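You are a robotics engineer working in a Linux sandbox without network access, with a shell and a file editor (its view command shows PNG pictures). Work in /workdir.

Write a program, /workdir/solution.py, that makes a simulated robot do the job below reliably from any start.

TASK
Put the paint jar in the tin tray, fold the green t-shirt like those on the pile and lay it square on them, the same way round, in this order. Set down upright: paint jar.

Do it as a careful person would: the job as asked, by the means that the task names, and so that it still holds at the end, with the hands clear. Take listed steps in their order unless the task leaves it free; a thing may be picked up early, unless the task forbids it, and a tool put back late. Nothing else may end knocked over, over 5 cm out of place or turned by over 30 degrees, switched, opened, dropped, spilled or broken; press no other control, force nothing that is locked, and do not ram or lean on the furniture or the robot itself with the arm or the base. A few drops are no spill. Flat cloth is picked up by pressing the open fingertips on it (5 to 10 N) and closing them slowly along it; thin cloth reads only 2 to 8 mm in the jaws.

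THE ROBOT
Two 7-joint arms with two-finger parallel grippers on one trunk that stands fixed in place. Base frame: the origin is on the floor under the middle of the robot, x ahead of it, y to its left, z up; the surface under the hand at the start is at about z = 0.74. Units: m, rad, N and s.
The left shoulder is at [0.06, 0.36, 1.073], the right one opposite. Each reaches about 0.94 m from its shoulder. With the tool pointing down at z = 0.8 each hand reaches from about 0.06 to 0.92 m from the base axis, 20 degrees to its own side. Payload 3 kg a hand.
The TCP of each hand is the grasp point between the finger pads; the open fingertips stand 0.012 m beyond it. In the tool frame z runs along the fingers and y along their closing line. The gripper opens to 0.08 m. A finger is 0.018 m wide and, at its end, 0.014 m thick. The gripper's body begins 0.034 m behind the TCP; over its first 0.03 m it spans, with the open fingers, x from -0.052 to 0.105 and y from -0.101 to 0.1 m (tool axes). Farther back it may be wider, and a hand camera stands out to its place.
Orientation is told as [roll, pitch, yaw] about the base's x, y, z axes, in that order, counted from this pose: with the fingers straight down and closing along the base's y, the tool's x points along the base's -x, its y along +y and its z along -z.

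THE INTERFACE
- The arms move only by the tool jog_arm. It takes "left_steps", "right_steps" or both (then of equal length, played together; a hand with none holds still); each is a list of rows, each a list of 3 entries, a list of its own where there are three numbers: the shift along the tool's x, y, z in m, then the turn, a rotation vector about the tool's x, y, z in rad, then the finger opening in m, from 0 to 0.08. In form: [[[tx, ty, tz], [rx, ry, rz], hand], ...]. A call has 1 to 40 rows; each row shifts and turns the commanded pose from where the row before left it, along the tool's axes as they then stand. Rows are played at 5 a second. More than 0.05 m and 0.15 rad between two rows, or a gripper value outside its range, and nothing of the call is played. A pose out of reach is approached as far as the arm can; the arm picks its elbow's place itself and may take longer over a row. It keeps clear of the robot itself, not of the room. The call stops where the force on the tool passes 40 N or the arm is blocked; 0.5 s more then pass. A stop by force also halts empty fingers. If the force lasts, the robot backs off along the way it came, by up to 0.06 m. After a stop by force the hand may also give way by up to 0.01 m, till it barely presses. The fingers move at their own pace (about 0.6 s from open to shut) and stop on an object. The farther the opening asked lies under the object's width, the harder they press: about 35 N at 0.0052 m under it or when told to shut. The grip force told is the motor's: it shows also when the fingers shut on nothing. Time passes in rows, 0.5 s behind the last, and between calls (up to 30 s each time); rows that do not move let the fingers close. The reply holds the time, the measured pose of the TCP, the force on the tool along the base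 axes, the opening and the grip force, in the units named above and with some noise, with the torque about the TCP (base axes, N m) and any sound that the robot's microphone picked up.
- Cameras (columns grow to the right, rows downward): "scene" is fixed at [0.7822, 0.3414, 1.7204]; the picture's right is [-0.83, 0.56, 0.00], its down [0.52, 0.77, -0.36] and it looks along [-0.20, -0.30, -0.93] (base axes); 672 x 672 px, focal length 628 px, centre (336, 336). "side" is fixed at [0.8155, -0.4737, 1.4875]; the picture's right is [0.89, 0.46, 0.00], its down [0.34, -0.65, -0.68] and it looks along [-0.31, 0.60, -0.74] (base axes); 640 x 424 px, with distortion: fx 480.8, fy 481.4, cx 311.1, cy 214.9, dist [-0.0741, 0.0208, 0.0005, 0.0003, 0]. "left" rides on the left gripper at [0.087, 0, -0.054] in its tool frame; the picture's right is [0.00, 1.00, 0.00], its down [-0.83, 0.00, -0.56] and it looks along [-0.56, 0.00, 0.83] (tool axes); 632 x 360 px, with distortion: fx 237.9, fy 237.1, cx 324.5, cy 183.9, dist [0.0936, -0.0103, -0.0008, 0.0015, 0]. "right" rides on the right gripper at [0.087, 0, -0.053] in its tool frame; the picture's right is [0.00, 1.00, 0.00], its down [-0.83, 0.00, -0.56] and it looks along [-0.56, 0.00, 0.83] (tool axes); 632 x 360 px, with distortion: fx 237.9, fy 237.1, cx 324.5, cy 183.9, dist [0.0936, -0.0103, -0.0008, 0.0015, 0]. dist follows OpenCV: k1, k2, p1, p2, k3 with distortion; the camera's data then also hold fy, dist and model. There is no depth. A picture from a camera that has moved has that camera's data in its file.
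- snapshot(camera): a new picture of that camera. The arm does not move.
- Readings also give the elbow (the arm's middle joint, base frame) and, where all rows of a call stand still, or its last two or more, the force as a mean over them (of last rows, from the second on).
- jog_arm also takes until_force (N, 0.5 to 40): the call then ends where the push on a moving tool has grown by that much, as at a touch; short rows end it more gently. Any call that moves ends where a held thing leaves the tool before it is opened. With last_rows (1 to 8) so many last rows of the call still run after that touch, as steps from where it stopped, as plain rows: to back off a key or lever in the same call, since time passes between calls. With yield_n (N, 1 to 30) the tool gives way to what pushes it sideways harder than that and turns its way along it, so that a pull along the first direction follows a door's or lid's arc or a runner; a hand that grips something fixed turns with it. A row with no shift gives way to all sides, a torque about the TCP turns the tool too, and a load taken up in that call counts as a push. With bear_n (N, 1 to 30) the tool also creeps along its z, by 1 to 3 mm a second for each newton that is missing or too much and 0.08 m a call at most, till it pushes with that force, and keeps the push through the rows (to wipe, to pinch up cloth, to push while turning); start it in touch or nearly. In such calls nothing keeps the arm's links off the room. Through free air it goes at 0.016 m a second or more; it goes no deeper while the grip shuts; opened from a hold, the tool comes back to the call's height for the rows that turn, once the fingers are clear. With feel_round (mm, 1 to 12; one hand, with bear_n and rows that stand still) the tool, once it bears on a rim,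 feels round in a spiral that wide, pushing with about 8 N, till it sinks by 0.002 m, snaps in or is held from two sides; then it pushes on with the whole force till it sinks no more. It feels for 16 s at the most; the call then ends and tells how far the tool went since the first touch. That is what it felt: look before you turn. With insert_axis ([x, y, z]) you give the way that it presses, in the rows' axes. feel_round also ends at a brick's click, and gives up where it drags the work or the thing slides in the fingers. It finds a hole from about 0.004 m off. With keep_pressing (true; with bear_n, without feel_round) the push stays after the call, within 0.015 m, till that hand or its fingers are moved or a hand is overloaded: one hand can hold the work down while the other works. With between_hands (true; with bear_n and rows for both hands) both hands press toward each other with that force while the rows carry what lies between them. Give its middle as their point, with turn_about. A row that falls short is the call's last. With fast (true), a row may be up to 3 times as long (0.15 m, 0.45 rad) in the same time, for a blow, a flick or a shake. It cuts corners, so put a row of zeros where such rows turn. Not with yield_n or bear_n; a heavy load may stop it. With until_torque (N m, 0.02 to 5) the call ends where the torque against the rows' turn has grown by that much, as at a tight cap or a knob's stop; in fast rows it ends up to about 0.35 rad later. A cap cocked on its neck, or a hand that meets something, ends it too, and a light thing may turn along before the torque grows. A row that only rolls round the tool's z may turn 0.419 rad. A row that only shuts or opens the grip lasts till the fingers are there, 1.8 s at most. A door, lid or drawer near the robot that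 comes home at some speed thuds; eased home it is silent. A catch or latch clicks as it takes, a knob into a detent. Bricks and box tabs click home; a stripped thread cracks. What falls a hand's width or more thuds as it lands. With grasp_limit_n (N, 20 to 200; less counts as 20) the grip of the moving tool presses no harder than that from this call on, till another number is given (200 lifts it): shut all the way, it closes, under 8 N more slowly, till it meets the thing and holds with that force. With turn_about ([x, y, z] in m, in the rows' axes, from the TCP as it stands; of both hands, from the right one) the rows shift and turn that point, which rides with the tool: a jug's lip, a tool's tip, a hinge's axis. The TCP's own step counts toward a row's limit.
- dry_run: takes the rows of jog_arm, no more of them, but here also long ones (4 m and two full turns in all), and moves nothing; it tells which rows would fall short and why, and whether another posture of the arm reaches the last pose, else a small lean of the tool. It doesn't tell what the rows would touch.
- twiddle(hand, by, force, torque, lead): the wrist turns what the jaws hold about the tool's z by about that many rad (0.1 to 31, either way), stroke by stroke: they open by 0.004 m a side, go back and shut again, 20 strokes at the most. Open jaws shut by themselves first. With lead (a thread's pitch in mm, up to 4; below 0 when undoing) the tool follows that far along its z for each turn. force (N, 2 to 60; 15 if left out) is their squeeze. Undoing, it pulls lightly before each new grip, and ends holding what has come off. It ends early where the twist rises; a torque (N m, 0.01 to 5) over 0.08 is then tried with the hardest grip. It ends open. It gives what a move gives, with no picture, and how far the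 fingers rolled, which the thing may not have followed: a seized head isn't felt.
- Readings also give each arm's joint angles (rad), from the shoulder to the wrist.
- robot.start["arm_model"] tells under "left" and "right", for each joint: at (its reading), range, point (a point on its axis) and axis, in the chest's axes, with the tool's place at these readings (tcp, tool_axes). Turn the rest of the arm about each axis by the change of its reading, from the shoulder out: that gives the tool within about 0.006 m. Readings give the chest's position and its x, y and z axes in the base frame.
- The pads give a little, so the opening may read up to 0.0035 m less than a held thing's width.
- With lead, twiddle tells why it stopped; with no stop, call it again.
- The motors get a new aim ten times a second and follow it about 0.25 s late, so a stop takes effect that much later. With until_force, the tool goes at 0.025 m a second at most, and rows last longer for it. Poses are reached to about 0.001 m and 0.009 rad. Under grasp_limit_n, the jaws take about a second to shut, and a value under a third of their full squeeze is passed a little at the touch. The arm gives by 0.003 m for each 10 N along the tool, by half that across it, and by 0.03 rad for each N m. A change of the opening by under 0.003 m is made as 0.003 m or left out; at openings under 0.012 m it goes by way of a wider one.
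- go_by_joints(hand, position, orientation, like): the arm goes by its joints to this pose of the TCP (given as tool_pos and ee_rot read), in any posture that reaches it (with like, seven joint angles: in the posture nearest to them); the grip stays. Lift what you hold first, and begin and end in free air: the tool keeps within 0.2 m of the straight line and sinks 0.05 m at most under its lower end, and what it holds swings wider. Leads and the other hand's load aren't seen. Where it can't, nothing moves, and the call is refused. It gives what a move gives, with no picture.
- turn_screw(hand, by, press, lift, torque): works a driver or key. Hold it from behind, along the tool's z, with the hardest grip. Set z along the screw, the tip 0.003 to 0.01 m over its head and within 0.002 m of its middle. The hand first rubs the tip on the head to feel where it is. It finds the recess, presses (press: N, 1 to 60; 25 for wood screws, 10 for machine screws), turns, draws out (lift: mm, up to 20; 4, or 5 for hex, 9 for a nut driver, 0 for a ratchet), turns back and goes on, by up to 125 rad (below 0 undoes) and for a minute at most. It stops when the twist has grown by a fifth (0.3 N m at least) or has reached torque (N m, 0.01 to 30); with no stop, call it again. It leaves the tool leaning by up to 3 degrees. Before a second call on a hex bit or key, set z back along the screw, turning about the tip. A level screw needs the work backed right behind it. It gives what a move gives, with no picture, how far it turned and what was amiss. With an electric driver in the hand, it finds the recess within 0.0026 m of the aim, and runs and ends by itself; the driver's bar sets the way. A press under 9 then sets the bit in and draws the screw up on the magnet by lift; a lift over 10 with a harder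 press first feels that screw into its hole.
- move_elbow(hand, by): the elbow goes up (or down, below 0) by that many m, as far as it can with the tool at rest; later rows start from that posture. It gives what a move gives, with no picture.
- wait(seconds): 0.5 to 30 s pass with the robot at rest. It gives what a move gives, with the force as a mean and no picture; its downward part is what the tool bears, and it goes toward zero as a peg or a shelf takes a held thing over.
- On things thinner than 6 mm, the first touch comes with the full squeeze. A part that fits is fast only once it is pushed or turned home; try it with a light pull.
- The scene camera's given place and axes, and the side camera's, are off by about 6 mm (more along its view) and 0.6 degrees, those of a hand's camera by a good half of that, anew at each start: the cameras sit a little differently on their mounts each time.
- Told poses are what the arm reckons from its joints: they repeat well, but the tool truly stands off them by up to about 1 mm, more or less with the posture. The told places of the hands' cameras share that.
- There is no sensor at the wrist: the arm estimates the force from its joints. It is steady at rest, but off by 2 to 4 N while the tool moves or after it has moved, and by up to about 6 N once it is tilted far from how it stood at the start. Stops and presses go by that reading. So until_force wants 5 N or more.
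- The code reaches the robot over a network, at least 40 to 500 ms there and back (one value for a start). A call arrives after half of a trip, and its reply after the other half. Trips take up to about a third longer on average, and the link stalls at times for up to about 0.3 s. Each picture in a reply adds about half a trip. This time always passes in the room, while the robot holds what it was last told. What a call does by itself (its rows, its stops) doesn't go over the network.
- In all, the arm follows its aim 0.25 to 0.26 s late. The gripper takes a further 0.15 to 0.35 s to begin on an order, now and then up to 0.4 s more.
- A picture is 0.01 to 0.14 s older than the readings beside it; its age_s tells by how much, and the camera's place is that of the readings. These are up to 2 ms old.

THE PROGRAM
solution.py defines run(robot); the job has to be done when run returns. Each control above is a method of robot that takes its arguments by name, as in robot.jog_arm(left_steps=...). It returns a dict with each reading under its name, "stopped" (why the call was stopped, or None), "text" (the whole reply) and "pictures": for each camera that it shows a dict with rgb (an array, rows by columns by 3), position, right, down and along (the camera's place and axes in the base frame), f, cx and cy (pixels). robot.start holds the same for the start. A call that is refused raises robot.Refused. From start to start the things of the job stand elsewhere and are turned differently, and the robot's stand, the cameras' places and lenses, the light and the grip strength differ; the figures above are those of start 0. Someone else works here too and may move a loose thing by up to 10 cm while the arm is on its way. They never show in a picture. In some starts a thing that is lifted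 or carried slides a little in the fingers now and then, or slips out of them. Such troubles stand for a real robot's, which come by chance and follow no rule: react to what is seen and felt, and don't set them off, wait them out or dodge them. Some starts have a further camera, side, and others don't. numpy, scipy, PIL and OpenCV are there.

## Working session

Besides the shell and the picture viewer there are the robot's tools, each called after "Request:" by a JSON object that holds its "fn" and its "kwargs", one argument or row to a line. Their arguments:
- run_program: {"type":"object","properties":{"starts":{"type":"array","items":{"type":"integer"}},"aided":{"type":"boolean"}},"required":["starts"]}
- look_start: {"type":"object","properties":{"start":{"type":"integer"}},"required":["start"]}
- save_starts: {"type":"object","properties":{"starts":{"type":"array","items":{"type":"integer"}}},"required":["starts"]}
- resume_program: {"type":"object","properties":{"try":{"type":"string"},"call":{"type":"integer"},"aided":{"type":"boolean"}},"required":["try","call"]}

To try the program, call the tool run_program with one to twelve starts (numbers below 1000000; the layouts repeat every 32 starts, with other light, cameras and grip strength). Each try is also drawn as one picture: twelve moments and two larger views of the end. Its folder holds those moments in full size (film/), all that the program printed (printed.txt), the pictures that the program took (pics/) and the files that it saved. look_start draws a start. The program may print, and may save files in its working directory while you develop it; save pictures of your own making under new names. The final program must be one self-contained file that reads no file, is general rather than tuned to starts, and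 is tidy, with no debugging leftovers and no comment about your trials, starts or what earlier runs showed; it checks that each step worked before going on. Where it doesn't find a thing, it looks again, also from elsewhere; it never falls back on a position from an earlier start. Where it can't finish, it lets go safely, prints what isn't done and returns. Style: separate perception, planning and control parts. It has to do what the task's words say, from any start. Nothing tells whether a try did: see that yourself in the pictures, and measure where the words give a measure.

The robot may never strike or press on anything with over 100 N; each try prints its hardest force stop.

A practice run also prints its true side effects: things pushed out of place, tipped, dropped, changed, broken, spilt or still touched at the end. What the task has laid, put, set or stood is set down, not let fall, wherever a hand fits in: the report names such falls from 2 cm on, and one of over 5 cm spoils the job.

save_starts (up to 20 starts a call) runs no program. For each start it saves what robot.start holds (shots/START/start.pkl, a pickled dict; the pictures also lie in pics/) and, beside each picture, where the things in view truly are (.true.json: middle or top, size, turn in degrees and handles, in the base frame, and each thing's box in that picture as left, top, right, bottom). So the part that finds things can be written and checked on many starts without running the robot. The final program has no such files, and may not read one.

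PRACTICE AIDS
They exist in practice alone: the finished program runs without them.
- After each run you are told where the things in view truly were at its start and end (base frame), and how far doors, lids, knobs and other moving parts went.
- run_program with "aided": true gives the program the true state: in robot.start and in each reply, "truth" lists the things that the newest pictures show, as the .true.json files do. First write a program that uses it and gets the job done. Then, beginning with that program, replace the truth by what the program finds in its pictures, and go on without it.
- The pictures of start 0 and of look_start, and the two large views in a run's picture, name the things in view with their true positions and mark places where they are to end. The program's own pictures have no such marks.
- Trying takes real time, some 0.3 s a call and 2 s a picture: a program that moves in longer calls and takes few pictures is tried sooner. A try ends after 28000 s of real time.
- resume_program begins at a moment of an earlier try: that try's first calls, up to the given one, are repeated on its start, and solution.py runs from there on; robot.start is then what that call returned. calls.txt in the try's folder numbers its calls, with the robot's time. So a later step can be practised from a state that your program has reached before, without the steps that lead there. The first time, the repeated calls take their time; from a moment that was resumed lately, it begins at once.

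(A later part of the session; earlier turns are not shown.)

```bash
cd /workdir && cat src/b_see.py; cat vv.py; cat dev/laydata.py | head -60; cat dev/ids.py
```

```text
# ---------------------------------------------------------------------------------------------
# Perception
# ---------------------------------------------------------------------------------------------
TABLE_AREA = ((0.2, 1.05), (-0.6, 0.75))


def project(camera, points):
    """Pixels of points in the base frame; those out of the lens's field land off the picture."""
    offset = points - camera["position"]
    depth = np.maximum(offset @ camera["along"], 1e-3)
    x, y = offset @ camera["right"] / depth, offset @ camera["down"] / depth
    k1, k2, p1, p2, k3 = camera.get("dist", np.zeros(5))
    r2 = np.minimum(x * x + y * y, 3.0)
    gain = 1 + r2 * (k1 + r2 * (k2 + r2 * k3))
    column = camera["f"] * (x * gain + 2 * p1 * x * y + p2 * (r2 + 2 * x * x)) + camera["cx"]
    row = camera.get("fy", camera["f"]) * (y * gain + p1 * (r2 + 2 * y * y) + 2 * p2 * x * y) + camera["cy"]
    return np.where(r2 < 3.0, column, -9).astype(np.float32), np.where(r2 < 3.0, row, -9).astype(np.float32)


class View:
    """A hand camera's picture.  Colours are taken relative to the table's wood, which cancels
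    the light and the camera's cast."""

    def __init__(self, picture, opening):
        self.camera = picture
        rgb = cv2.GaussianBlur(picture["rgb"].astype(np.float32), (0, 0), 0.8) + 4
        red, green, blue = np.moveaxis(np.log(rgb), -1, 0)
        rows, columns = np.indices(red.shape)
        between_fingers = np.abs(columns - picture["cx"]) < picture["f"] * opening / 0.25 * (opening > 0.06)
        clear = (rows < picture["cy"] + 0.24 * picture["f"]) | between_fingers
        tone = np.dstack([green - red, blue - green, np.log(rgb.sum(-1))])
        wooden = clear & (red - blue > 0.25) & (red - green < 0.55 * (red - blue)) & (red > green)
        tone -= np.median(tone[wooden if wooden.any() else clear], axis=0)
        self.layers = np.dstack([tone, clear]).astype(np.float32)


class TopView:
    """A view as it would look from straight above, true to scale at the height z."""

    def __init__(self, view, frame, z, area, cell=0.001):
        self.frame, self.cell = frame, cell
        self.u, self.v = (np.arange(low, high, cell) for low, high in area)
        pixels = project(view.camera, frame.at(*np.meshgrid(self.u, self.v, indexing="ij"), z))
        greener, bluer, self.light, clear = np.moveaxis(cv2.remap(view.layers, *pixels, cv2.INTER_LINEAR), -1, 0)
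        self.seen = clear > 0.99
        self.cloth = self.seen & (greener - 0.8 * bluer > 0.17) & (greener > 0.2)
        self.grey = self.seen & ~self.cloth & (greener + bluer > 0.4)
        self.dark = self.grey & (self.light < -0.55)
        self.wood = self.seen & (np.abs(greener) < 0.14) & (np.abs(bluer) < 0.2)

    def disc(self, diameter):
        size = int(diameter / self.cell) | 1
        return cv2.getStructuringElement(cv2.MORPH_ELLIPSE, (size, size))

    def solid(self, mask, speck=0.004, gap=0.008):
        """The mask without specks, cracks and holes."""
        mask = cv2.morphologyEx(mask.astype(np.uint8), cv2.MORPH_OPEN, self.disc(speck))
        return ndimage.binary_fill_holes(cv2.morphologyEx(mask, cv2.MORPH_CLOSE, self.disc(gap)))

    def index(self, u, v):
        return np.array([(u - self.u[0]) / self.cell, (v - self.v[0]) / self.cell])


def placed(outline, u, v, yaw):
    cos, sin = np.cos(yaw), np.sin(yaw)
    return outline @ [[cos, sin], [-sin, cos]] + (u, v)


def search_outline(top, mask, outline, yaws):
    """The frame in which the outline best covers the mask and leaves a margin free, and a
    score for it (1 is perfect)."""
    signed = np.where(top.seen, np.where(mask, 1, -1), 0).astype(np.float32)
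    middle = outline.mean(0)
    half = int((np.linalg.norm(outline - middle, axis=1).max() + 0.03) / top.cell)
    best = (None, -np.inf)
    for yaw in yaws:
        inside = np.zeros((2 * half + 1,) * 2, np.uint8)
        corners = placed(outline - middle, 0, 0, yaw)[:, ::-1] / top.cell + half
        cv2.fillPoly(inside, [np.round(corners).astype(np.int32)], 1)
        margin = cv2.dilate(inside, top.disc(0.04)) - inside
        pattern = (inside / inside.sum() - margin / margin.sum()).astype(np.float32) / 2
        scores = cv2.filter2D(signed, -1, pattern, borderType=cv2.BORDER_CONSTANT)
        i, j = np.unravel_index(scores.argmax(), scores.shape)
        if scores[i, j] > best[1]:
            best = (top.frame.shifted(top.u[i], top.v[j], yaw).shifted(*-middle), float(scores[i, j]))
    return best


def fit_outline(top, mask, outline):
    """The frame, near the top view's own, that lays the outline on the mask's border, and the
    share of the outline that is seen on that border."""
    distance = (ndimage.distance_transform_edt(~mask) - ndimage.distance_transform_edt(mask)) * top.cell
    usable = cv2.erode(top.seen.astype(np.uint8), top.disc(0.016))
    rim = np.vstack([np.linspace(a, b, int(np.linalg.norm(b - a) / 0.004), endpoint=False)
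                     for a, b in zip(outline, np.roll(outline, -1, axis=0))])
    visible = ndimage.map_coordinates(usable, top.index(*rim.T), order=0) > 0
    if visible.sum() < 10:
        return top.frame, 0.0

    def misfit(shift):
        return ndimage.map_coordinates(distance, top.index(*placed(rim[visible], *shift).T), order=1, mode="nearest")

    fit = least_squares(misfit, np.zeros(3), loss="soft_l1", f_scale=0.003, x_scale=[0.01, 0.01, 0.1])
    return top.frame.shifted(*fit.x), float((np.abs(fit.fun) < 0.008).sum() / len(rim))


def find_outline(view, select, z, outline, yaws, area=TABLE_AREA):
    """Where an outline lies at the height z, and how much of it was confirmed."""
    top = TopView(view, BASE, z, area, cell=0.004)
    frame, score = search_outline(top, select(top), outline, yaws)
    if score < 0.45:
        return None, 0.0
    top = TopView(view, frame, z, list(zip(outline.min(0) - 0.04, outline.max(0) + 0.04)))
    return fit_outline(top, select(top), outline)


def cloth_of(top):
    return top.solid(top.cloth)


def metal_of(top):
    return top.solid(top.grey)


def around(point, radius):
    return [(point[0] - radius, point[0] + radius), (point[1] - radius, point[1] + radius)]


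def find_shirt(view, least=0.6):
    """The frame at the middle of the open shirt's hem."""
    frame, share = find_outline(view, cloth_of, TABLE_Z + 0.004, SHIRT_OUTLINE, np.radians(np.arange(-180, 180, 6)))
    return frame if share >= least else None


def find_pile(view, least=0.5, area=TABLE_AREA):
    """The frame at the middle of the pile's top."""
    frame, share = find_outline(view, cloth_of, PILE_Z - 0.01, PILE_OUTLINE, np.radians(np.arange(-90, 90, 5)), area)
    return frame if share >= least else None


def find_tray(view, least=0.55, area=TABLE_AREA):
    outline = rectangle(TRAY_SIDE, TRAY_SIDE)
    frame, share = find_outline(view, metal_of, TABLE_Z + 0.016, outline, np.radians(np.arange(-45, 45, 6)), area)
    return frame if share >= least else None


def find_jar(view, area=TABLE_AREA):
    """The middle of the upright jar, from its round black lid."""
    lid_z = TABLE_Z + JAR_HEIGHT - LID_HEIGHT / 3
    top = TopView(view, BASE, lid_z, area, cell=0.0015)
    labels, count = ndimage.label(top.solid(top.dark, speck=0.012))
    best, best_error = None, 1.0
    for label in range(1, count + 1):
        blob = labels == label
        if (cv2.dilate(blob.astype(np.uint8), top.disc(0.004)) & ~top.seen).any():
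            continue
        i, j = np.nonzero(blob)
        points = np.stack([top.u[i], top.v[j]])
        middle = np.append(points.mean(1), lid_z)
        short, long = 4 * np.sqrt(np.maximum(np.linalg.eigvalsh(np.cov(points)), 0))
        sight = middle - view.camera["position"]
        side_seen = LID_HEIGHT * np.hypot(*sight[:2]) / abs(sight[2])
        error = max(abs(short - JAR_WIDTH) / 0.009, abs(long - JAR_WIDTH - side_seen) / 0.012)
        if error < best_error:
            best, best_error = middle * (1, 1, 0), error
    return best


def table_edge(view, start, direction):
    """How far the table is seen to go on from a point along a level direction."""
    frame = Frame(start, np.arctan2(direction[1], direction[0]))
    top = TopView(view, frame, TABLE_Z, ((0.0, 0.6), (-0.05, 0.05)), cell=0.002)
    return float(np.median([top.u[column].max(initial=0.0) for column in top.solid(top.wood, speck=0.008).T]))


class Band(namedtuple("Band", "frame length u left right")):
    """A shirt with its sides folded in: the frame at the middle of its near edge, its length,
    and its left and right edges (v) at each u."""

    def edges(self, low, high):
        part = (self.u >= low) & (self.u <= high)
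        return float(np.median(self.left[part])), float(np.median(self.right[part]))

    def width(self, low, high):
        left, right = self.edges(low, high)
        return left - right


def trace_band(view, frame, z, length):
    """The outline, in the given frame, of the piece of cloth that lies along its u axis."""
    top = TopView(view, frame, z, ((-0.1, length + 0.1), (-0.3, 0.3)))
    labels, _ = ndimage.label(cloth_of(top))
    along = labels[(top.u > 0) & (top.u < length)][:, np.abs(top.v) < 0.03]
    if (along > 0).mean() < 0.3:
        return None
    mask = labels == np.bincount(along[along > 0]).argmax()
    rows = mask.any(1)
    left, right = np.where(mask, top.v, -1).max(1)[rows], np.where(mask, top.v, 1).min(1)[rows]
    middle = mask[:, np.abs(top.v - np.median(left + right) / 2) < 0.03]
    near = np.median(top.u[middle.argmax(0)])
    return Band(frame.shifted(near), top.u[rows].max() - near, top.u[rows] - near, left, right)


def find_band(view, frame, z, length):
    """The same outline in its own frame."""
    band = trace_band(view, frame, z, length)
    if band is None or band.length < 0.12:
        return None
    body = (band.u > 0.03) & (band.u < band.length - 0.04)
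    slope, offset = np.polyfit(band.u[body], (band.left + band.right)[body] / 2, 1)
    return trace_band(view, band.frame.shifted(0, offset, np.arctan(slope)), z, band.length)


def cloth_share(view, frame, z, area):
    """The share of the visible part of an area that cloth covers."""
    top = TopView(view, frame, z, area)
    return top.cloth.sum() / max(top.seen.sum(), 1)


def find_print(view, frame, z):
    """The middle (u, v) of the pale print on a folded shirt's front, if that is up."""
    top = TopView(view, frame, z, ((-0.16, 0.16), (-0.14, 0.14)))
    shirt = cv2.erode(top.solid(top.cloth, gap=0.02).astype(np.uint8), top.disc(0.012)) > 0
    if not shirt.any():
        return None
    i, j = np.nonzero(shirt & (top.light > np.median(top.light[shirt]) + 0.4) & ~top.cloth)
    return (top.u[i].mean(), top.v[j].mean()) if len(i) * top.cell ** 2 > 6e-4 else None


import sys, cv2, pickle, numpy as np, glob
exec(open('src/a_head.py').read()+open('src/b_see.py').read())
# vv.py run names [starts]; names: strip packet pile0 pile1 pile-1 ...
run=sys.argv[1] if sys.argv[1]!='last' else sorted(glob.glob('runs/*'))[-1][5:8]
names=sys.argv[2].split(','); dirs=sorted(glob.glob('runs/%s_*'%run),key=lambda d:int(d.split('start')[-1]))
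if len(sys.argv)>3: dirs=[d for d in dirs if d.split('start')[-1] in sys.argv[3].split(',')]
k=min(6,len(dirs)); N=250 if k>4 else 380; cols=[]
for d in dirs:
  col=[]
  for name in names:
    try:
        fr=pickle.load(open(d+'/frames.pkl','rb'))
        if name=='strip': f,F,uc,r,z=sorted(glob.glob(d+'/v*_fold_sides.pkl'))[-1],fr['bring_in_reach'],0.22,0.26,0.746
        elif name=='packet': f,F,uc,r,z=sorted(glob.glob(d+'/v*_fold_in_half.pkl'))[-1],fr['fold_in_half'],0.115,0.16,0.75
        else: f,F,uc,r,z=sorted(glob.glob(d+'/v*_view_pile.pkl'))[int(name[4:])],fr['lay_on_pile'],0,0.16,0.797
        p=pickle.load(open(f,'rb'))[0]
    except Exception as e: col.append(np.zeros((N,N,3),np.uint8)); continue
    U,V=np.meshgrid(np.linspace(uc+r,uc-r,N),np.linspace(r,-r,N),indexing='ij')
    im=np.ascontiguousarray(cv2.remap(p['rgb'],*project(p,Frame(*F).at(U,V,z)),cv2.INTER_CUBIC)[...,::-1])
    im=np.clip(im*(130/max(30,np.median(im[...,1])))**0.8,0,255).astype(np.uint8)
    if name.startswith('pile'):
        for v in (-0.0945,0.0945): im[::6,int((r-v)/(2*r)*N)]=(0,0,255)
        for u in (-0.1145,0.1145): im[int((r-u)/(2*r)*N),::6]=(0,0,255)
    cv2.putText(im,d.split('start')[-1]+' '+name,(3,15),0,0.45,(0,255,255),1); col.append(im)
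  cols.append(np.vstack(col))
while len(cols)%k: cols.append(0*cols[0])
cv2.imwrite('tmp/a.png',np.vstack([np.hstack(cols[i:i+k]) for i in range(0,len(cols),k)]))
PILES = {0: [0.506, 0.278, -0.035], 1: [0.538, 0.379, 0.017], 2: [0.522, 0.376, 0.14], 3: [0.518, 0.344, -0.157], 4: [0.498, 0.408, 0.0], 5: [0.568, 0.3, 0.192], 6: [0.528, 0.242, -0.157], 7: [0.51, 0.316, 0.122], 8: [0.523, 0.34, 0.314], 9: [0.484, 0.356, 0.192], 10: [0.481, 0.356, -0.297], 11: [0.567, 0.358, -0.157], 12: [0.572, 0.329, 0.017], 13: [0.427, 0.287, -0.105], 14: [0.483, 0.363, -0.052], 15: [0.511, 0.311, -0.017], 16: [0.472, 0.367, 0.035], 17: [0.418, 0.343, 0.227], 18: [0.539, 0.298, 0.0], 19: [0.486, 0.224, 0.105], 20: [0.516, 0.228, 0.157], 21: [0.512, 0.299, 0.157], 22: [0.418, 0.286, -0.087], 23: [0.506, 0.234, 0.14], 24: [0.524, 0.378, 0.175], 25: [0.431, 0.298, 0.07], 26: [0.482, 0.374, -0.157], 27: [0.576, 0.492, 0.157], 28: [0.43, 0.283, -0.209], 29: [0.568, 0.385, 0.209], 30: [0.529, 0.238, 0.227], 31: [0.419, 0.309, -0.052]}
SHIRTS = {0: [0.456, -0.166, -0.006], 1: [0.399, -0.22, 0.165], 2: [0.412, -0.18, -0.012], 3: [0.415, -0.219, 0.114], 4: [0.384, -0.112, 0.098], 5: [0.487, -0.116, -0.103], 6: [0.412, -0.217, 0.21], 7: [0.462, -0.162, 0.025], 8: [0.404, -0.215, 0.185], 9: [0.329, -0.143, 0.133], 10: [0.373, -0.175, 0.267], 11: [0.47, -0.163, -0.058], 12: [0.41, -0.205, 0.052], 13: [0.263, -0.117, 0.042], 14: [0.323, -0.141, 0.025], 15: [0.416, -0.121, -0.133], 16: [0.409, -0.182, -0.016], 17: [0.28, -0.198, 0.12], 18: [0.414, -0.157, 0.019], 19: [0.416, -0.237, 0.361], 20: [0.373, -0.191, 0.035], 21: [0.377, -0.182, 0.062], 22: [0.322, -0.121, -0.167], 23: [0.444, -0.161, -0.003], 24: [0.438, -0.224, 0.334], 25: [0.279, -0.129, -0.039], 26: [0.391, -0.144, -0.105], 27: [0.438, -0.072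, -0.006], 28: [0.297, -0.18, 0.014], 29: [0.436, -0.167, -0.009], 30: [0.368, -0.178, 0.077], 31: [0.321, -0.188, 0.123]}
EDGES = {0: 0.544, 1: 0.536, 2: 0.54, 3: 0.54, 4: 0.652, 5: 0.536, 6: 0.548, 7: 0.54, 8: 0.536, 9: 0.58, 10: 0.592, 11: 0.54, 12: 0.532, 13: 0.536, 14: 0.536, 15: 0.54, 16: 0.532, 17: 0.532, 18: 0.588, 19: 0.544, 20: 0.532, 21: 0.532, 22: 0.544, 23: 0.538, 24: 0.544, 25: 0.54, 26: 0.536, 27: 0.636, 28: 0.536, 29: 0.548, 30: 0.544, 31: 0.54}
FRONTS = {0: 0.331, 1: 0.332, 2: 0.345, 3: 0.342, 4: 0.343, 5: 0.396, 6: 0.324, 7: 0.35, 8: 0.355, 9: 0.295, 10: 0.288, 11: 0.403, 12: 0.394, 13: 0.235, 14: 0.3, 15: 0.349, 16: 0.294, 17: 0.246, 18: 0.362, 19: 0.283, 20: 0.339, 21: 0.34, 22: 0.245, 23: 0.334, 24: 0.347, 25: 0.245, 26: 0.297, 27: 0.397, 28: 0.239, 29: 0.39, 30: 0.34, 31: 0.244}
RIGHTS = {0: -0.473, 1: -0.481, 2: -0.472, 3: -0.477, 4: -0.376, 5: -0.47, 6: -0.473, 7: -0.484, 8: -0.481, 9: -0.422, 10: -0.422, 11: -0.478, 12: -0.474, 13: -0.48, 14: -0.468, 15: -0.472, 16: -0.477, 17: -0.478, 18: -0.423, 19: -0.466, 20: -0.484, 21: -0.476, 22: -0.481, 23: -0.481, 24: -0.474, 25: -0.473, 26: -0.473, 27: -0.374, 28: -0.463, 29: -0.473, 30: -0.478, 31: -0.475}

IDS = {3: [0.8822, 0.1288, 1.7033, 0.6329, 0.2813, 1.0465], 181: [0.6938, 0.0109, 1.7416, 0.4582, 0.267, 1.0206], 245: [0.7286, 0.113, 1.7401, 0.577, 0.3016, 1.0774], 23: [0.9027, 0.1491, 1.7425, 0.5676, 0.2758, 0.9829], 277: [0.6734, 0.3822, 1.712, 0.5725, 0.2914, 1.0574], 8: [0.7888, 0.1936, 1.7125, 0.4617, 0.245, 0.9825], 5: [0.8288, 0.3556, 1.7023, 0.4751, 0.2967, 1.0335], 17: [0.5758, 0.2095, 1.7319, 0.5232, 0.3394, 1.0256], 26: [0.7059, 0.294, 1.7287, 0.5644, 0.2519, 1.0716], 137: [0.6446, 0.177, 1.7654, 0.5468, 0.3756, 1.003], 27: [0.8569, -0.0088, 1.7049, 0.5955, 0.3302, 1.0121], 213: [0.4862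, 0.1347, 1.7434, 0.5427, 0.2648, 0.9965], 21: [0.5969, 0.4073, 1.6834, 0.4646, 0.2674, 1.0537], 9: [0.5867, 0.3141, 1.7541, 0.5067, 0.3066, 0.973], 2: [0.4854, 0.3743, 1.6992, 0.4454, 0.2542, 1.0011], 11: [0.9416, 0.2796, 2.0409, 0.5757, 0.3708, 1.0002], 25: [0.723, -0.0798, 1.71, 0.556, 0.3295, 1.0527], 13: [0.6887, 0.3334, 2.1003, 0.5767, 0.3331, 1.0433], 6: [0.4402, 0.2335, 1.7378, 0.4666, 0.2746, 0.9894], 14: [0.8041, 0.2146, 1.7003, 0.5707, 0.2836, 1.0526], 85: [0.8181, 0.1044, 2.0858, 0.4882, 0.2717, 1.0297], 19: [0.4697, 0.2702, 1.743, 0.4845, 0.3249, 0.999], 29: [0.7975, 0.1707, 1.7358, 0.5344, 0.274, 0.985], 30: [0.8706, 0.2565, 1.7366, 0.4957, 0.283, 0.982], 53: [0.7164, 0.0801, 1.7435, 0.5533, 0.3399, 0.9996], 24: [0.7082, 0.2359, 1.7687, 0.5803, 0.3051, 1.0575], 149: [0.7961, 0.1983, 1.7197, 0.5987, 0.3312, 1.0413], 105: [0.6877, 0.0225, 1.7483, 0.5702, 0.304, 0.9967], 117: [0.7672, 0.3113, 1.7114, 0.5447, 0.323, 0.9803], 41: [0.717, 0.1752, 1.7437, 0.4883, 0.2934, 1.0393], 7: [0.8281, 0.0662, 1.7133, 0.4958, 0.2556, 1.0045], 0: [0.7822, 0.3414, 1.7204, 0.5865, 0.3142, 1.0306], 31: [0.6646, 0.405, 1.7261, 0.4772, 0.2991, 1.059], 22: [0.5855, 0.3377, 1.7562, 0.5564, 0.2563, 1.0062], 20: [0.764, 0.2255, 1.7386, 0.5043, 0.2552, 1.0294], 10: [0.7081, 0.2977, 1.7665, 0.529, 0.278, 1.051], 18: [0.872, 0.046, 1.6632, 0.5008, 0.2614, 1.0492], 15: [0.6011, -0.0257, 1.7539, 0.6194, 0.2768, 1.0177], 12: [0.8961, -0.0865, 1.7077, 0.4649, 0.288, 1.0692], 16: [0.6633, 0.1409, 1.7431, 0.4694, 0.2406, 0.9789], 4: [0.5299, 0.0041, 1.7525, 0.4393, 0.2911, 1.0277], 73: [0.7724, 0.168, 1.7363, 0.4701, 0.3053, 1.0763], 1: [0.8583, -0.0489, 1.691, 0.5503, 0.3361, 1.0505], 28: [0.7181, 0.3136, 1.7368, 0.5605, 0.2986, 1.0269]}
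def start_id(robot):
    k = np.array(list(robot.start["pictures"]["scene"]["position"]) + list(robot.start["left_tool_pos"]))
    return min(IDS, key=lambda n: np.abs(k - IDS[n]).sum())
```

```bash
cd /workdir && ls dev | head -50; cat dev/e20.py | head -80; ls runs | tail -14
```

```text
base.py
cloth.py
common2.py
e1.py
e10.py
e11.py
e12.py
e13.py
e14.py
e15.py
e16.py
e17.py
e18.py
e19.py
e2.py
e20.py
e21.py
e22.py
e23.py
e24.py
e3.py
e4.py
e5.py
e6.py
e7.py
e8.py
e9.py
edges_probe.py
front_probe.py
ids.py
laydata.py
layouts.py
mkids.py
right_probe.py
truth.py
turn.py
wall_probe.py

TESTS = {4: [1, 2, 16, 17, 26, 22, 13, 3], 27: [24, 29, 14, 8, 11, 25, 0, 10]}
def run(robot):
    c = Ctl(robot); H = ("left", "right")
    home = {h: (c.pose(h)[0], robot.start[h + "_joint angles"]) for h in H}
    for n in TESTS[start_id(robot)]:
        G = packet_of(n); P = Frame(PILES[n][:2], PILES[n][2]); U = {"left": 0.185, "right": 0.024}
        t0 = {h: G.at(U[h], 0.065, 0.745) for h in U}
        goals, rows, info = turn_plan(G, P, t0, U, EDGES[n], hend=0.845)
        rot = lambda h, a: lean(G.v, a) @ lean(G.u, 0.35 * (h == "right")) @ tool_rot(G.yaw)
        log = []
        def note():
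            q = c.last["right_joint angles"]; log.append("%.2f|%.1f,%.1f,%.2f" % (c.last["left_elbow"][1], q[2], q[4], q[5]))
        try:
            c.through({"left": [(t0["left"] + 0.15 * UP + 0.08 * G.v, rot("left", -0.2), 0.03), (t0["left"] + 0.08 * UP,)],
                       "right": [(t0["right"] + 0.15 * UP - 0.04 * G.u - 0.08 * G.v, rot("right", -0.2), 0.03), (t0["right"] + 0.08 * UP,)]}, step=0.048, turn=0.145)
            c.through({h: goals[h][:3] for h in H}, step=0.03, turn=0.12); note()
            c.through({h: goals[h][3:] + rows[h][:1] for h in H}, step=0.03, turn=0.12); note()
            c.through({h: rows[h][1:] for h in H}, step=0.048, turn=0.145); note()
            c.through({"left": [(c.pose("left")[0] - 0.05 * P.v + 0.06 * UP,), (c.pose("left")[0] + 0.15 * UP, tool_rot(0))],
                       "right": [(c.pose("right")[0] - 0.07 * P.v + 0.04 * UP,), ([0.5, -0.05, 0.9], tool_rot(0))]}, step=0.048, turn=0.145); note()
        except Exception as e: print("EXC", str(e)[:80])
        print(n, info, " ".join(log), "t %.0f real %.0f" % (c.last["clock"], time.time() - c.t0))
        if abs(c.last["left_elbow"][1] - 0.33) > 0.12 or abs(c.last["right_joint angles"][4]) > 0.6 or abs(c.last["right_joint angles"][2]) > 0.9:
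            for h in ("right", "left"):
                try: c.last = robot.go_by_joints(hand=h, position=home[h][0].tolist(), orientation=[0, 0, 0], like=home[h][1])
                except Exception as e: print("EXC2", str(e)[:80])
031_start18
031_start3
032_start0
032_start1
032_start13
032_start18
032_start2
032_start22
032_start24
032_start29
032_start3
032_start5
032_start7
032_start8
```

```bash
cd /workdir && cat runs/032_start0/log.txt | cut -c1-230 | tail -60
```

```text
right_moment: [-0.05, -0.12, -0.06]
right_width: 0.08
right_finger_force: 0.1
right_joint angles: [0.279, 0.291, 0.391, 2.375, -0.508, 0.283, 1.152]
right_elbow: [0.2091, -0.2851, 
 115.5 lay_on_pile    n4   gap 0.129 l [0.569 0.141 0.896] w0.0396 F[-2  0  0] r [ 0.48  -0.023  0.881] w0.0800 F[ 1  1 -1] el 0.31 
clock: 115.5
left_tool_pos: [0.5694, 0.1411, 0.8963]
left_ee_rot: [0.723, 0.232, 0.173]
left_wrist_force: [-2.3, -0.4, 0.4]
left_moment: [0.07, -0.38, -0.2]
left_width: 0.0396
left_finger_force: 0.2
left_joint angles: [0.0, 0.745, 0.688, 1.62, -0.731, 1.709, 1.002]
left_elbow: [0.321, 0.3078, 1.2622]
right_tool_pos: [0.4805, -0.0229, 0.881]
right_ee_rot: [0.11, -0.166, -0.037]
right_wrist_force: [0.8, 1.4, -1.0]
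right_moment: [-0.16, -0.03, -0.18]
right_width: 0.08
right_finger_force: 0.0
right_joint angles: [0.178, 0.264, 0.461, 2.386, -0.391, 0.342, 0.998]
right_elbow: [0.2051, -0.2969, 1.35
 116.3 lay_on_pile    n3   gap 0.129 l [0.569 0.141 0.896] w0.0396 F[-2  0  0] r [ 0.48  -0.023  0.881] w0.0800 F[ 1  1 -1] el 0.31 
clock: 116.3
left_tool_pos: [0.5694, 0.1412, 0.8962]
left_ee_rot: [0.723, 0.232, 0.173]
left_wrist_force: [-2.2, -0.5, 0.2]
left_moment: [0.08, -0.36, -0.22]
left_width: 0.0396
left_finger_force: 0.0
left_joint angles: [0.0, 0.745, 0.688, 1.62, -0.731, 1.709, 1.002]
left_elbow: [0.321, 0.3078, 1.2622]
right_tool_pos: [0.4803, -0.0227, 0.8808]
right_ee_rot: [0.11, -0.166, -0.037]
right_wrist_force: [1.1, 1.3, -0.9]
right_moment: [-0.12, 0.01, -0.14]
right_width: 0.08
right_finger_force: 0.0
right_joint angles: [0.18, 0.264, 0.459, 2.386, -0.391, 0.342, 1.0]
right_elbow: [0.2051, -0.2969, 1.3591
 117.9 lay_on_pile    n3   gap 0.002 l [0.569 0.143 0.896] w0.0396 F[-1  0 -1] r [ 0.519 -0.121  0.91 ] w0.0800 F[1 1 1] el 0.31 
== lay_on_pile F(0.510 0.281 -1.3)
 119.6 view_pile      n6   gap 0.002 l [0.47  0.281 1.052] w0.0797 F[-2 -1  0] el 0.30 
== view_pile 
 121.5 smooth         n6   gap 0.003 l [0.573 0.274 0.825] w0.0146 F[-1  0  1] el 0.41 
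 123.5 smooth         n7  {'bear_n': 6} gap 0.007 l [0.573 0.275 0.818] w0.0146 F[-1  0  3] el 0.41 
 124.8 smooth         n4  {'bear_n': 6} gap 0.005 l [0.573 0.243 0.813] w0.0777 F[-1  1  1] el 0.40 
 125.7 smooth         n1   gap 0.001 l [0.572 0.244 0.853] w0.0779 F[-1  2 -1] el 0.40 
 127.4 smooth         n3   gap 0.001 l [0.504 0.275 0.825] w0.0146 F[-3  0  0] el 0.40 
 129.3 smooth         n7  {'bear_n': 6} gap 0.009 l [0.504 0.275 0.816] w0.0146 F[-1  0  1] el 0.40 
 130.7 smooth         n4  {'bear_n': 6} gap 0.006 l [0.504 0.243 0.81 ] w0.0784 F[0 0 2] el 0.39 
 131.6 smooth         n1   gap 0.001 l [0.503 0.243 0.849] w0.0784 F[1 0 0] el 0.38 
 133.3 smooth         n3   gap 0.002 l [0.436 0.278 0.826] w0.0151 F[-1  0  0] el 0.37 
 135.2 smooth         n7  {'bear_n': 6} gap 0.009 l [0.436 0.278 0.817] w0.0151 F[-2  1  1] el 0.38 
 137.1 smooth         n4  {'bear_n': 6} gap 0.005 l [0.434 0.246 0.812] w0.0783 F[-1  1  1] el 0.37 
 138.0 smooth         n1   gap 0.001 l [0.434 0.246 0.852] w0.0783 F[-2 -1 -1] el 0.34 
== smooth 
 139.5 view_pile      n5   gap 0.001 l [0.47  0.282 1.052] w0.0783 F[-2  0  1] el 0.31 
== view_pile 
```

```bash
cd /workdir && python3 -c "
import pickle,numpy as np
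s=pickle.load(open('shots/0/start.pkl','rb'))
m=s['arm_model']
for h in m:
    print(h, type(m[h]))
    for k,v in (m[h].items() if isinstance(m[h],dict) else []): print(k,v)
"; grep -h "left_joint angles" runs/032_*/log.txt | sort | uniq | head -40
```

```text
left <class 'dict'>
at [0.05899, -0.01257, 0.02723, 2.19336, 0.00017, 0.96133, 0.08727]
range [[-2.86234, 2.86234], [-1.72788, 1.72788], [-2.86234, 2.86234], [0.10472, 3.03687], [-2.86234, 2.86234], [-0.57596, 3.12414], [-3.64774, 2.07694]]
point [[0.06, 0.36, 0.0], [0.06, 0.36, 0.0], [0.056, 0.3602, 0.316], [0.1382, 0.3531, 0.317], [0.4989, 0.322, 0.1646], [0.4989, 0.322, 0.1646], [0.5865, 0.3144, 0.0576]]
axis [[0.0, 0.0, -1.0], [0.059, 0.9983, 0.0], [0.0125, -0.0007, -0.9999], [0.0862, 0.9963, 0.0003], [-0.8166, 0.0704, 0.5729], [0.086, 0.9963, 0.0001], [0.0005, -0.0002, 1.0]]
slides [False, False, False, False, False, False, False]
tcp [0.5865, 0.3144, -0.0424]
tool_axes [[-1.0, -0.0012, 0.0005], [-0.0012, 1.0, 0.0002], [-0.0005, 0.0002, -1.0]]
right <class 'dict'>
at [0.25674, 0.29182, 0.07138, 1.67464, -0.02339, 1.1753, 0.33545]
range [[-2.86234, 2.86234], [-1.72788, 1.72788], [-2.86234, 2.86234], [0.10472, 3.03687], [-2.86234, 2.86234], [-0.57596, 3.12414], [-3.64774, 2.07694]]
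point [[0.06, -0.36, 0.0], [0.06, -0.36, 0.0], [0.1479, -0.3369, 0.3026], [0.2227, -0.3112, 0.279], [0.5882, -0.1865, 0.2073], [0.5882, -0.1865, 0.2073], [0.6714, -0.1577, 0.1004]]
axis [[0.0, 0.0, 1.0], [-0.254, 0.9672, 0.0], [0.2783, 0.0731, 0.9577], [-0.3193, 0.9474, 0.0205], [0.8721, 0.3023, -0.3848], [-0.3279, 0.9447, -0.0011], [0.0009, -0.0009, -1.0]]
slides [False, False, False, False, False, False, False]
tcp [0.6715, -0.1578, 0.0004]
tool_axes [[-1.0, 0.0013, -0.0009], [0.0013, 1.0, -0.0009], [0.0009, -0.0009, -1.0]]
left_joint angles: [-0.023, 1.012, 0.026, 1.183, -0.031, 0.946, 0.009]
left_joint angles: [-0.063, 0.513, 0.761, 2.005, -0.642, 1.552, 1.061]
left_joint angles: [-0.112, 0.585, 0.679, 1.869, -0.791, 1.548, 0.885]
left_joint angles: [-0.34, 0.799, 1.134, 1.937, -0.878, 1.765, 1.218]
left_joint angles: [-0.466, 1.592, 1.656, 1.805, -1.342, 2.402, 1.524]
left_joint angles: [-0.468, 1.258, 1.445, 1.813, -1.086, 2.136, 1.44]
left_joint angles: [-0.469, 0.485, 0.41, 2.096, -0.325, 0.639, 0.386]
left_joint angles: [-0.621, 0.421, 0.644, 2.295, -0.473, 0.572, 0.234]
left_joint angles: [-0.642, 0.927, 1.34, 1.655, -0.74, 1.47, 0.904]
left_joint angles: [0.0, 0.745, 0.688, 1.62, -0.731, 1.709, 1.002]
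left_joint angles: [0.12, 0.686, 0.525, 1.63, -0.642, 1.655, 0.946]
left_joint angles: [0.328, 0.476, 0.176, 1.892, -0.581, 1.412, 0.749]
left_joint angles: [0.471, 0.983, 0.244, 1.447, -0.068, 0.595, 0.691]
left_joint angles: [0.691, 0.389, -0.054, 2.021, -0.379, 1.398, 0.833]
```

```bash
cd /workdir && python3 vv.py 032 packet,pile0,pile1 0,1,8,18,24,2
```

```text
(no output)
```

View /workdir/tmp/a.png

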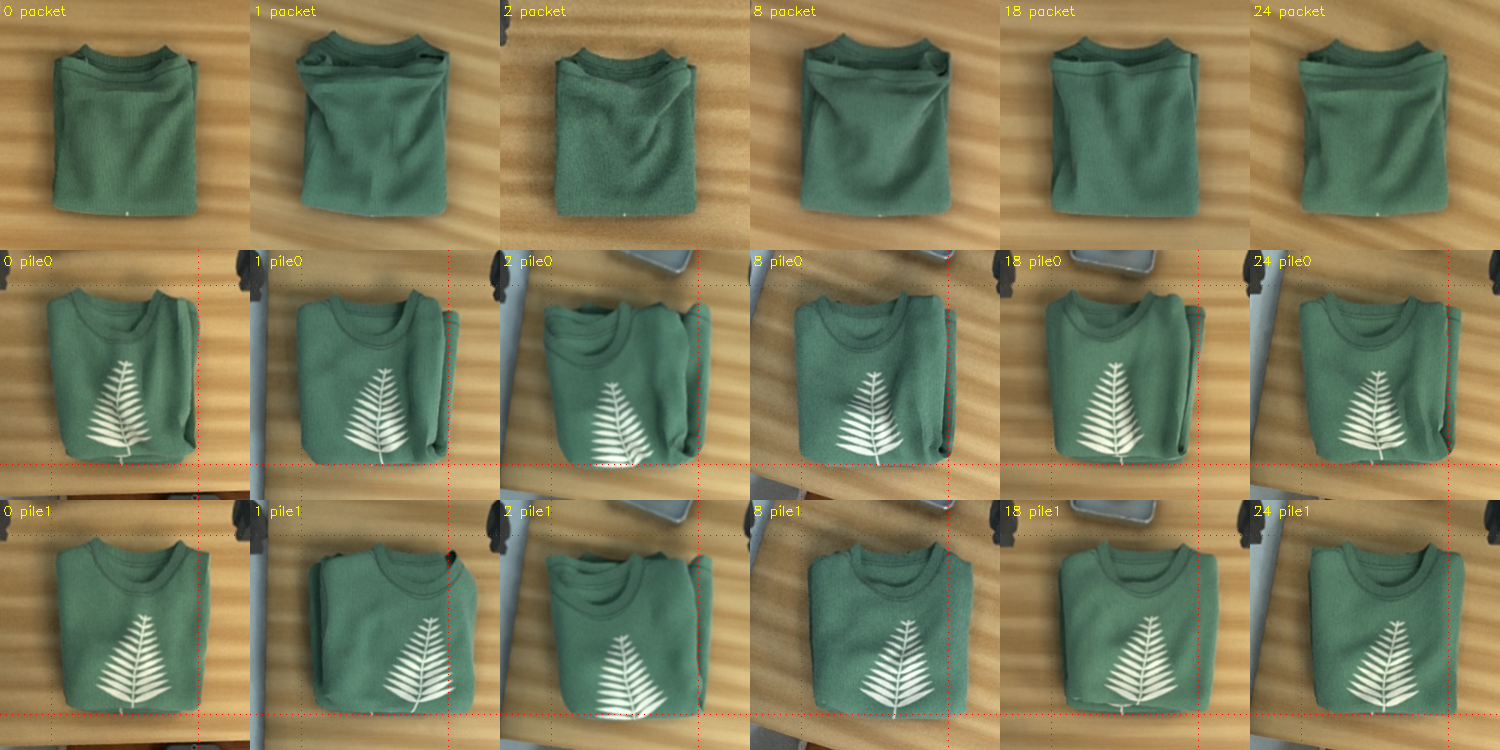

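```bash
cd /workdir && for s in 2 0 1 8 18 24; do echo "-- $s"; grep -E "^ *[0-9.]+ (lift_edge|lay_on_pile)" runs/032_start$s/log.txt | head -9 | cut -c1-170; done
```

```text
-- 2
  87.0 lift_edge      n11  gap 0.002 l [ 0.588 -0.043  0.903] w0.0399 F[-1 -1  2] r [ 0.407 -0.205  0.902] w0.0399 F[-1  0  1] el 0.27 
  90.1 lift_edge      n4   gap 0.001 l [ 0.588 -0.125  0.771] w0.0399 F[ 0 -2  3] r [ 0.444 -0.126  0.772] w0.0399 F[0 0 1] el 0.24 
  92.2 lift_edge      n7  {'bear_n': 7} gap 0.010 l [ 0.588 -0.127  0.764] w0.0399 F[0 0 5] r [ 0.448 -0.128  0.763] w0.0399 F[0 0 2] el 0.23 
  93.8 lift_edge      n4  {'bear_n': 7} gap 0.002 l [ 0.588 -0.144  0.763] w0.0072 F[ 0 -1  4] r [ 0.449 -0.145  0.762] w0.0065 F[ 0 -1  6] el 0.22 
  95.5 lift_edge      n5   gap 0.002 l [ 0.589 -0.193  0.846] w0.0072 F[1 0 2] r [ 0.451 -0.198  0.846] w0.0061 F[0 0 0] el 0.21 
 103.6 lay_on_pile    n31  gap 0.004 l [0.563 0.49  0.978] w0.0068 F[ 1 -4  0] r [0.418 0.471 0.98 ] w0.0053 F[2 1 0] el 0.38 
 107.4 lay_on_pile    n15  gap 0.003 l [0.586 0.327 0.825] w0.0068 F[ 1 -2  2] r [0.441 0.308 0.83 ] w0.0053 F[1 1 1] el 0.36 
 110.2 lay_on_pile    n8   gap 0.001 l [0.596 0.248 0.826] w0.0399 F[ 0 -2  0] r [0.452 0.229 0.829] w0.0403 F[0 1 0] el 0.33 
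 112.7 lay_on_pile    n9   gap 0.002 l [0.597 0.249 0.896] w0.0399 F[ 1 -2  1] r [ 0.521 -0.12   0.909] w0.0802 F[-1  1  1] el 0.33 
-- 0
  88.7 lift_edge      n8   gap 0.003 l [ 0.617 -0.007  0.901] w0.0400 F[-2 -2  0] r [ 0.434 -0.168  0.901] w0.0400 F[ 0  0 -1] el 0.27 
  90.9 lift_edge      n4   gap 0.001 l [ 0.62  -0.086  0.773] w0.0400 F[0 0 0] r [ 0.472 -0.087  0.772] w0.0400 F[ 1  0 -2] el 0.27 
  92.9 lift_edge      n7  {'bear_n': 7} gap 0.014 l [ 0.62  -0.089  0.759] w0.0400 F[0 2 4] r [ 0.477 -0.09   0.76 ] w0.0399 F[-2  2  5] el 0.26 
  94.9 lift_edge      n4  {'bear_n': 7} gap 0.002 l [ 0.621 -0.106  0.76 ] w0.0085 F[ 1  1 10] r [ 0.478 -0.107  0.761] w0.0073 F[0 0 7] el 0.25 
  96.4 lift_edge      n5   gap 0.004 l [ 0.621 -0.156  0.841] w0.0083 F[0 1 0] r [ 0.479 -0.159  0.843] w0.0064 F[ 1  1 -1] el 0.23 
 102.0 lay_on_pile    n24  gap 0.003 l [0.572 0.399 0.986] w0.0081 F[-5 -1  1] r [0.426 0.395 0.983] w0.0062 F[1 0 0] el 0.39 
 105.6 lay_on_pile    n15  gap 0.002 l [0.571 0.222 0.826] w0.0077 F[-6 -1  0] r [0.42  0.232 0.829] w0.0062 F[3 0 2] el 0.32 
 112.5 lay_on_pile    n8   gap 0.001 l [0.569 0.142 0.826] w0.0396 F[-3  0  0] r [0.417 0.151 0.829] w0.0402 F[0 1 0] el 0.28 
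 114.2 lay_on_pile    n8   gap 0.159 l [0.57  0.142 0.897] w0.0396 F[-3 -1  1] r [0.471 0.    0.874] w0.0800 F[0 1 0] el 0.29 
-- 1
  76.1 lift_edge      n10  gap 0.005 l [ 0.594 -0.022  0.903] w0.0396 F[ 1  3 -2] r [ 0.434 -0.225  0.903] w0.0398 F[2 0 1] el 0.28 
  77.7 lift_edge      n4   gap 0.002 l [ 0.616 -0.1    0.772] w0.0396 F[-1  2  0] r [ 0.456 -0.138  0.772] w0.0398 F[3 0 0] el 0.22 
  79.7 lift_edge      n7  {'bear_n': 7} gap 0.013 l [ 0.617 -0.103  0.76 ] w0.0396 F[-1  4  5] r [ 0.46  -0.139  0.761] w0.0396 F[0 1 6] el 0.21 
  81.1 lift_edge      n4  {'bear_n': 7} gap 0.002 l [ 0.621 -0.119  0.761] w0.0066 F[-1  5  4] r [ 0.465 -0.155  0.761] w0.0056 F[3 2 7] el 0.20 
  82.7 lift_edge      n5   gap 0.005 l [ 0.631 -0.167  0.841] w0.0064 F[ 0  2 -1] r [ 0.476 -0.205  0.845] w0.0054 F[ 3 -1  0] el 0.19 
  91.4 lay_on_pile    n31  gap 0.006 l [0.609 0.489 0.985] w0.0060 F[ 0  1 -1] r [0.437 0.478 0.979] w0.0050 F[ 3 -1  0] el 0.35 
  95.4 lay_on_pile    n17  gap 0.002 l [0.608 0.321 0.826] w0.0060 F[ 0  3 -1] r [0.443 0.32  0.828] w0.0048 F[ 3 -3  0] el 0.31 
  98.0 lay_on_pile    n8   gap 0.002 l [0.61  0.241 0.825] w0.0400 F[-1  2  1] r [0.443 0.24  0.828] w0.0398 F[4 1 0] el 0.28 
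 100.5 lay_on_pile    n9   gap 0.002 l [0.61  0.24  0.895] w0.0400 F[ 0  2 -1] r [ 0.52  -0.119  0.912] w0.0798 F[2 0 0] el 0.29 
-- 8
  84.0 lift_edge      n9   gap 0.003 l [ 0.591 -0.017  0.902] w0.0399 F[ 0 -2  0] r [ 0.43  -0.213  0.903] w0.0399 F[ 0 -2 -1] el 0.28 
  85.7 lift_edge      n4   gap 0.001 l [ 0.609 -0.095  0.772] w0.0399 F[ 0 -1  0] r [ 0.453 -0.127  0.772] w0.0399 F[ 0 -1  0] el 0.22 
  87.8 lift_edge      n7  {'bear_n': 7} gap 0.014 l [ 0.611 -0.098  0.759] w0.0403 F[-1  2  6] r [ 0.457 -0.128  0.761] w0.0399 F[-2 -1  6] el 0.21 
  89.9 lift_edge      n4  {'bear_n': 7} gap 0.003 l [ 0.615 -0.115  0.76 ] w0.0089 F[-1 -1  8] r [ 0.46  -0.145  0.761] w0.0073 F[1 0 4] el 0.21 
  91.8 lift_edge      n5   gap 0.005 l [ 0.624 -0.163  0.84 ] w0.0086 F[-1 -1 -1] r [ 0.473 -0.196  0.845] w0.0069 F[-1  0 -1] el 0.19 
 100.7 lay_on_pile    n28  gap 0.006 l [0.554 0.47  0.99 ] w0.0083 F[ 2  1 -1] r [0.397 0.424 0.988] w0.0066 F[ 0 -1  0] el 0.36 
 105.2 lay_on_pile    n15  gap 0.003 l [0.605 0.308 0.828] w0.0083 F[ 0  2 -2] r [0.449 0.26  0.83 ] w0.0066 F[ 1  0 -1] el 0.31 
 108.2 lay_on_pile    n8   gap 0.001 l [0.63  0.232 0.827] w0.0403 F[ 2  0 -2] r [0.472 0.183 0.83 ] w0.0396 F[ 0 -2  0] el 0.28 
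 110.6 lay_on_pile    n8   gap 0.002 l [0.63  0.232 0.897] w0.0403 F[ 0  1 -2] r [ 0.52  -0.121  0.911] w0.0795 F[ 0 -1  0] el 0.29 
-- 18
  84.1 lift_edge      n8   gap 0.004 l [ 0.63  -0.002  0.904] w0.0398 F[ 1  2 -1] r [ 0.434 -0.158  0.903] w0.0396 F[0 0 2] el 0.27 
  85.9 lift_edge      n4   gap 0.001 l [ 0.632 -0.08   0.772] w0.0398 F[ 1  1 -1] r [ 0.475 -0.079  0.772] w0.0396 F[0 0 2] el 0.23 
  87.9 lift_edge      n7  {'bear_n': 7} gap 0.014 l [ 0.632 -0.083  0.759] w0.0399 F[-3  3  6] r [ 0.477 -0.08   0.765] w0.0396 F[0 0 2] el 0.23 
  89.4 lift_edge      n4  {'bear_n': 7} gap 0.003 l [ 0.632 -0.101  0.76 ] w0.0097 F[0 2 6] r [ 0.478 -0.097  0.766] w0.0036 F[1 1 4] el 0.22 
  91.1 lift_edge      n5   gap 0.005 l [ 0.632 -0.15   0.841] w0.0088 F[0 2 0] r [ 0.478 -0.149  0.85 ] w0.0035 F[ 0 -1  1] el 0.20 
  97.1 lay_on_pile    n26  gap 0.004 l [0.604 0.421 0.987] w0.0088 F[ 0  1 -1] r [0.444 0.413 0.988] w0.0035 F[ 0 -1  0] el 0.38 
 100.9 lay_on_pile    n15  gap 0.001 l [0.606 0.24  0.827] w0.0085 F[-1  2 -2] r [0.446 0.245 0.828] w0.0035 F[2 0 1] el 0.28 
 103.7 lay_on_pile    n8   gap 0.001 l [0.605 0.16  0.827] w0.0406 F[ 0  2 -2] r [0.445 0.166 0.828] w0.0406 F[ 0  0 -1] el 0.24 
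 105.9 lay_on_pile    n8   gap 0.001 l [0.605 0.161 0.896] w0.0406 F[ 0  1 -3] r [ 0.52  -0.121  0.91 ] w0.0800 F[0 1 1] el 0.25 
-- 24
  76.7 lift_edge      n10  gap 0.001 l [0.606 0.    0.902] w0.0398 F[0 1 1] r [ 0.478 -0.217  0.903] w0.0398 F[0 0 0] el 0.29 
  78.2 lift_edge      n4   gap 0.002 l [ 0.633 -0.076  0.773] w0.0398 F[0 0 1] r [ 0.49  -0.129  0.772] w0.0398 F[ 0  0 -1] el 0.23 
  80.2 lift_edge      n7  {'bear_n': 7} gap 0.014 l [ 0.635 -0.078  0.759] w0.0398 F[-1  0  3] r [ 0.495 -0.13   0.761] w0.0398 F[-2 -2  7] el 0.23 
  82.1 lift_edge      n4  {'bear_n': 7} gap 0.003 l [ 0.641 -0.094  0.762] w0.0069 F[-1  2  5] r [ 0.502 -0.146  0.761] w0.0078 F[2 0 4] el 0.22 
  84.1 lift_edge      n5   gap 0.003 l [ 0.657 -0.14   0.844] w0.0069 F[1 1 0] r [ 0.519 -0.195  0.844] w0.0076 F[ 0  0 -1] el 0.20 
  92.0 lay_on_pile    n31  gap 0.003 l [0.569 0.499 0.98 ] w0.0067 F[-2  0  3] r [0.415 0.471 0.983] w0.0069 F[2 0 0] el 0.36 
  95.7 lay_on_pile    n15  gap 0.002 l [0.6   0.334 0.826] w0.0067 F[-2  0  3] r [0.444 0.308 0.828] w0.0069 F[3 1 0] el 0.32 
  98.5 lay_on_pile    n8   gap 0.001 l [0.614 0.256 0.826] w0.0398 F[-1  0  3] r [0.458 0.23  0.828] w0.0398 F[1 0 0] el 0.29 
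 101.0 lay_on_pile    n9   gap 0.003 l [0.614 0.256 0.896] w0.0398 F[1 0 2] r [ 0.519 -0.121  0.912] w0.0798 F[ 0  2 -2] el 0.30 
```

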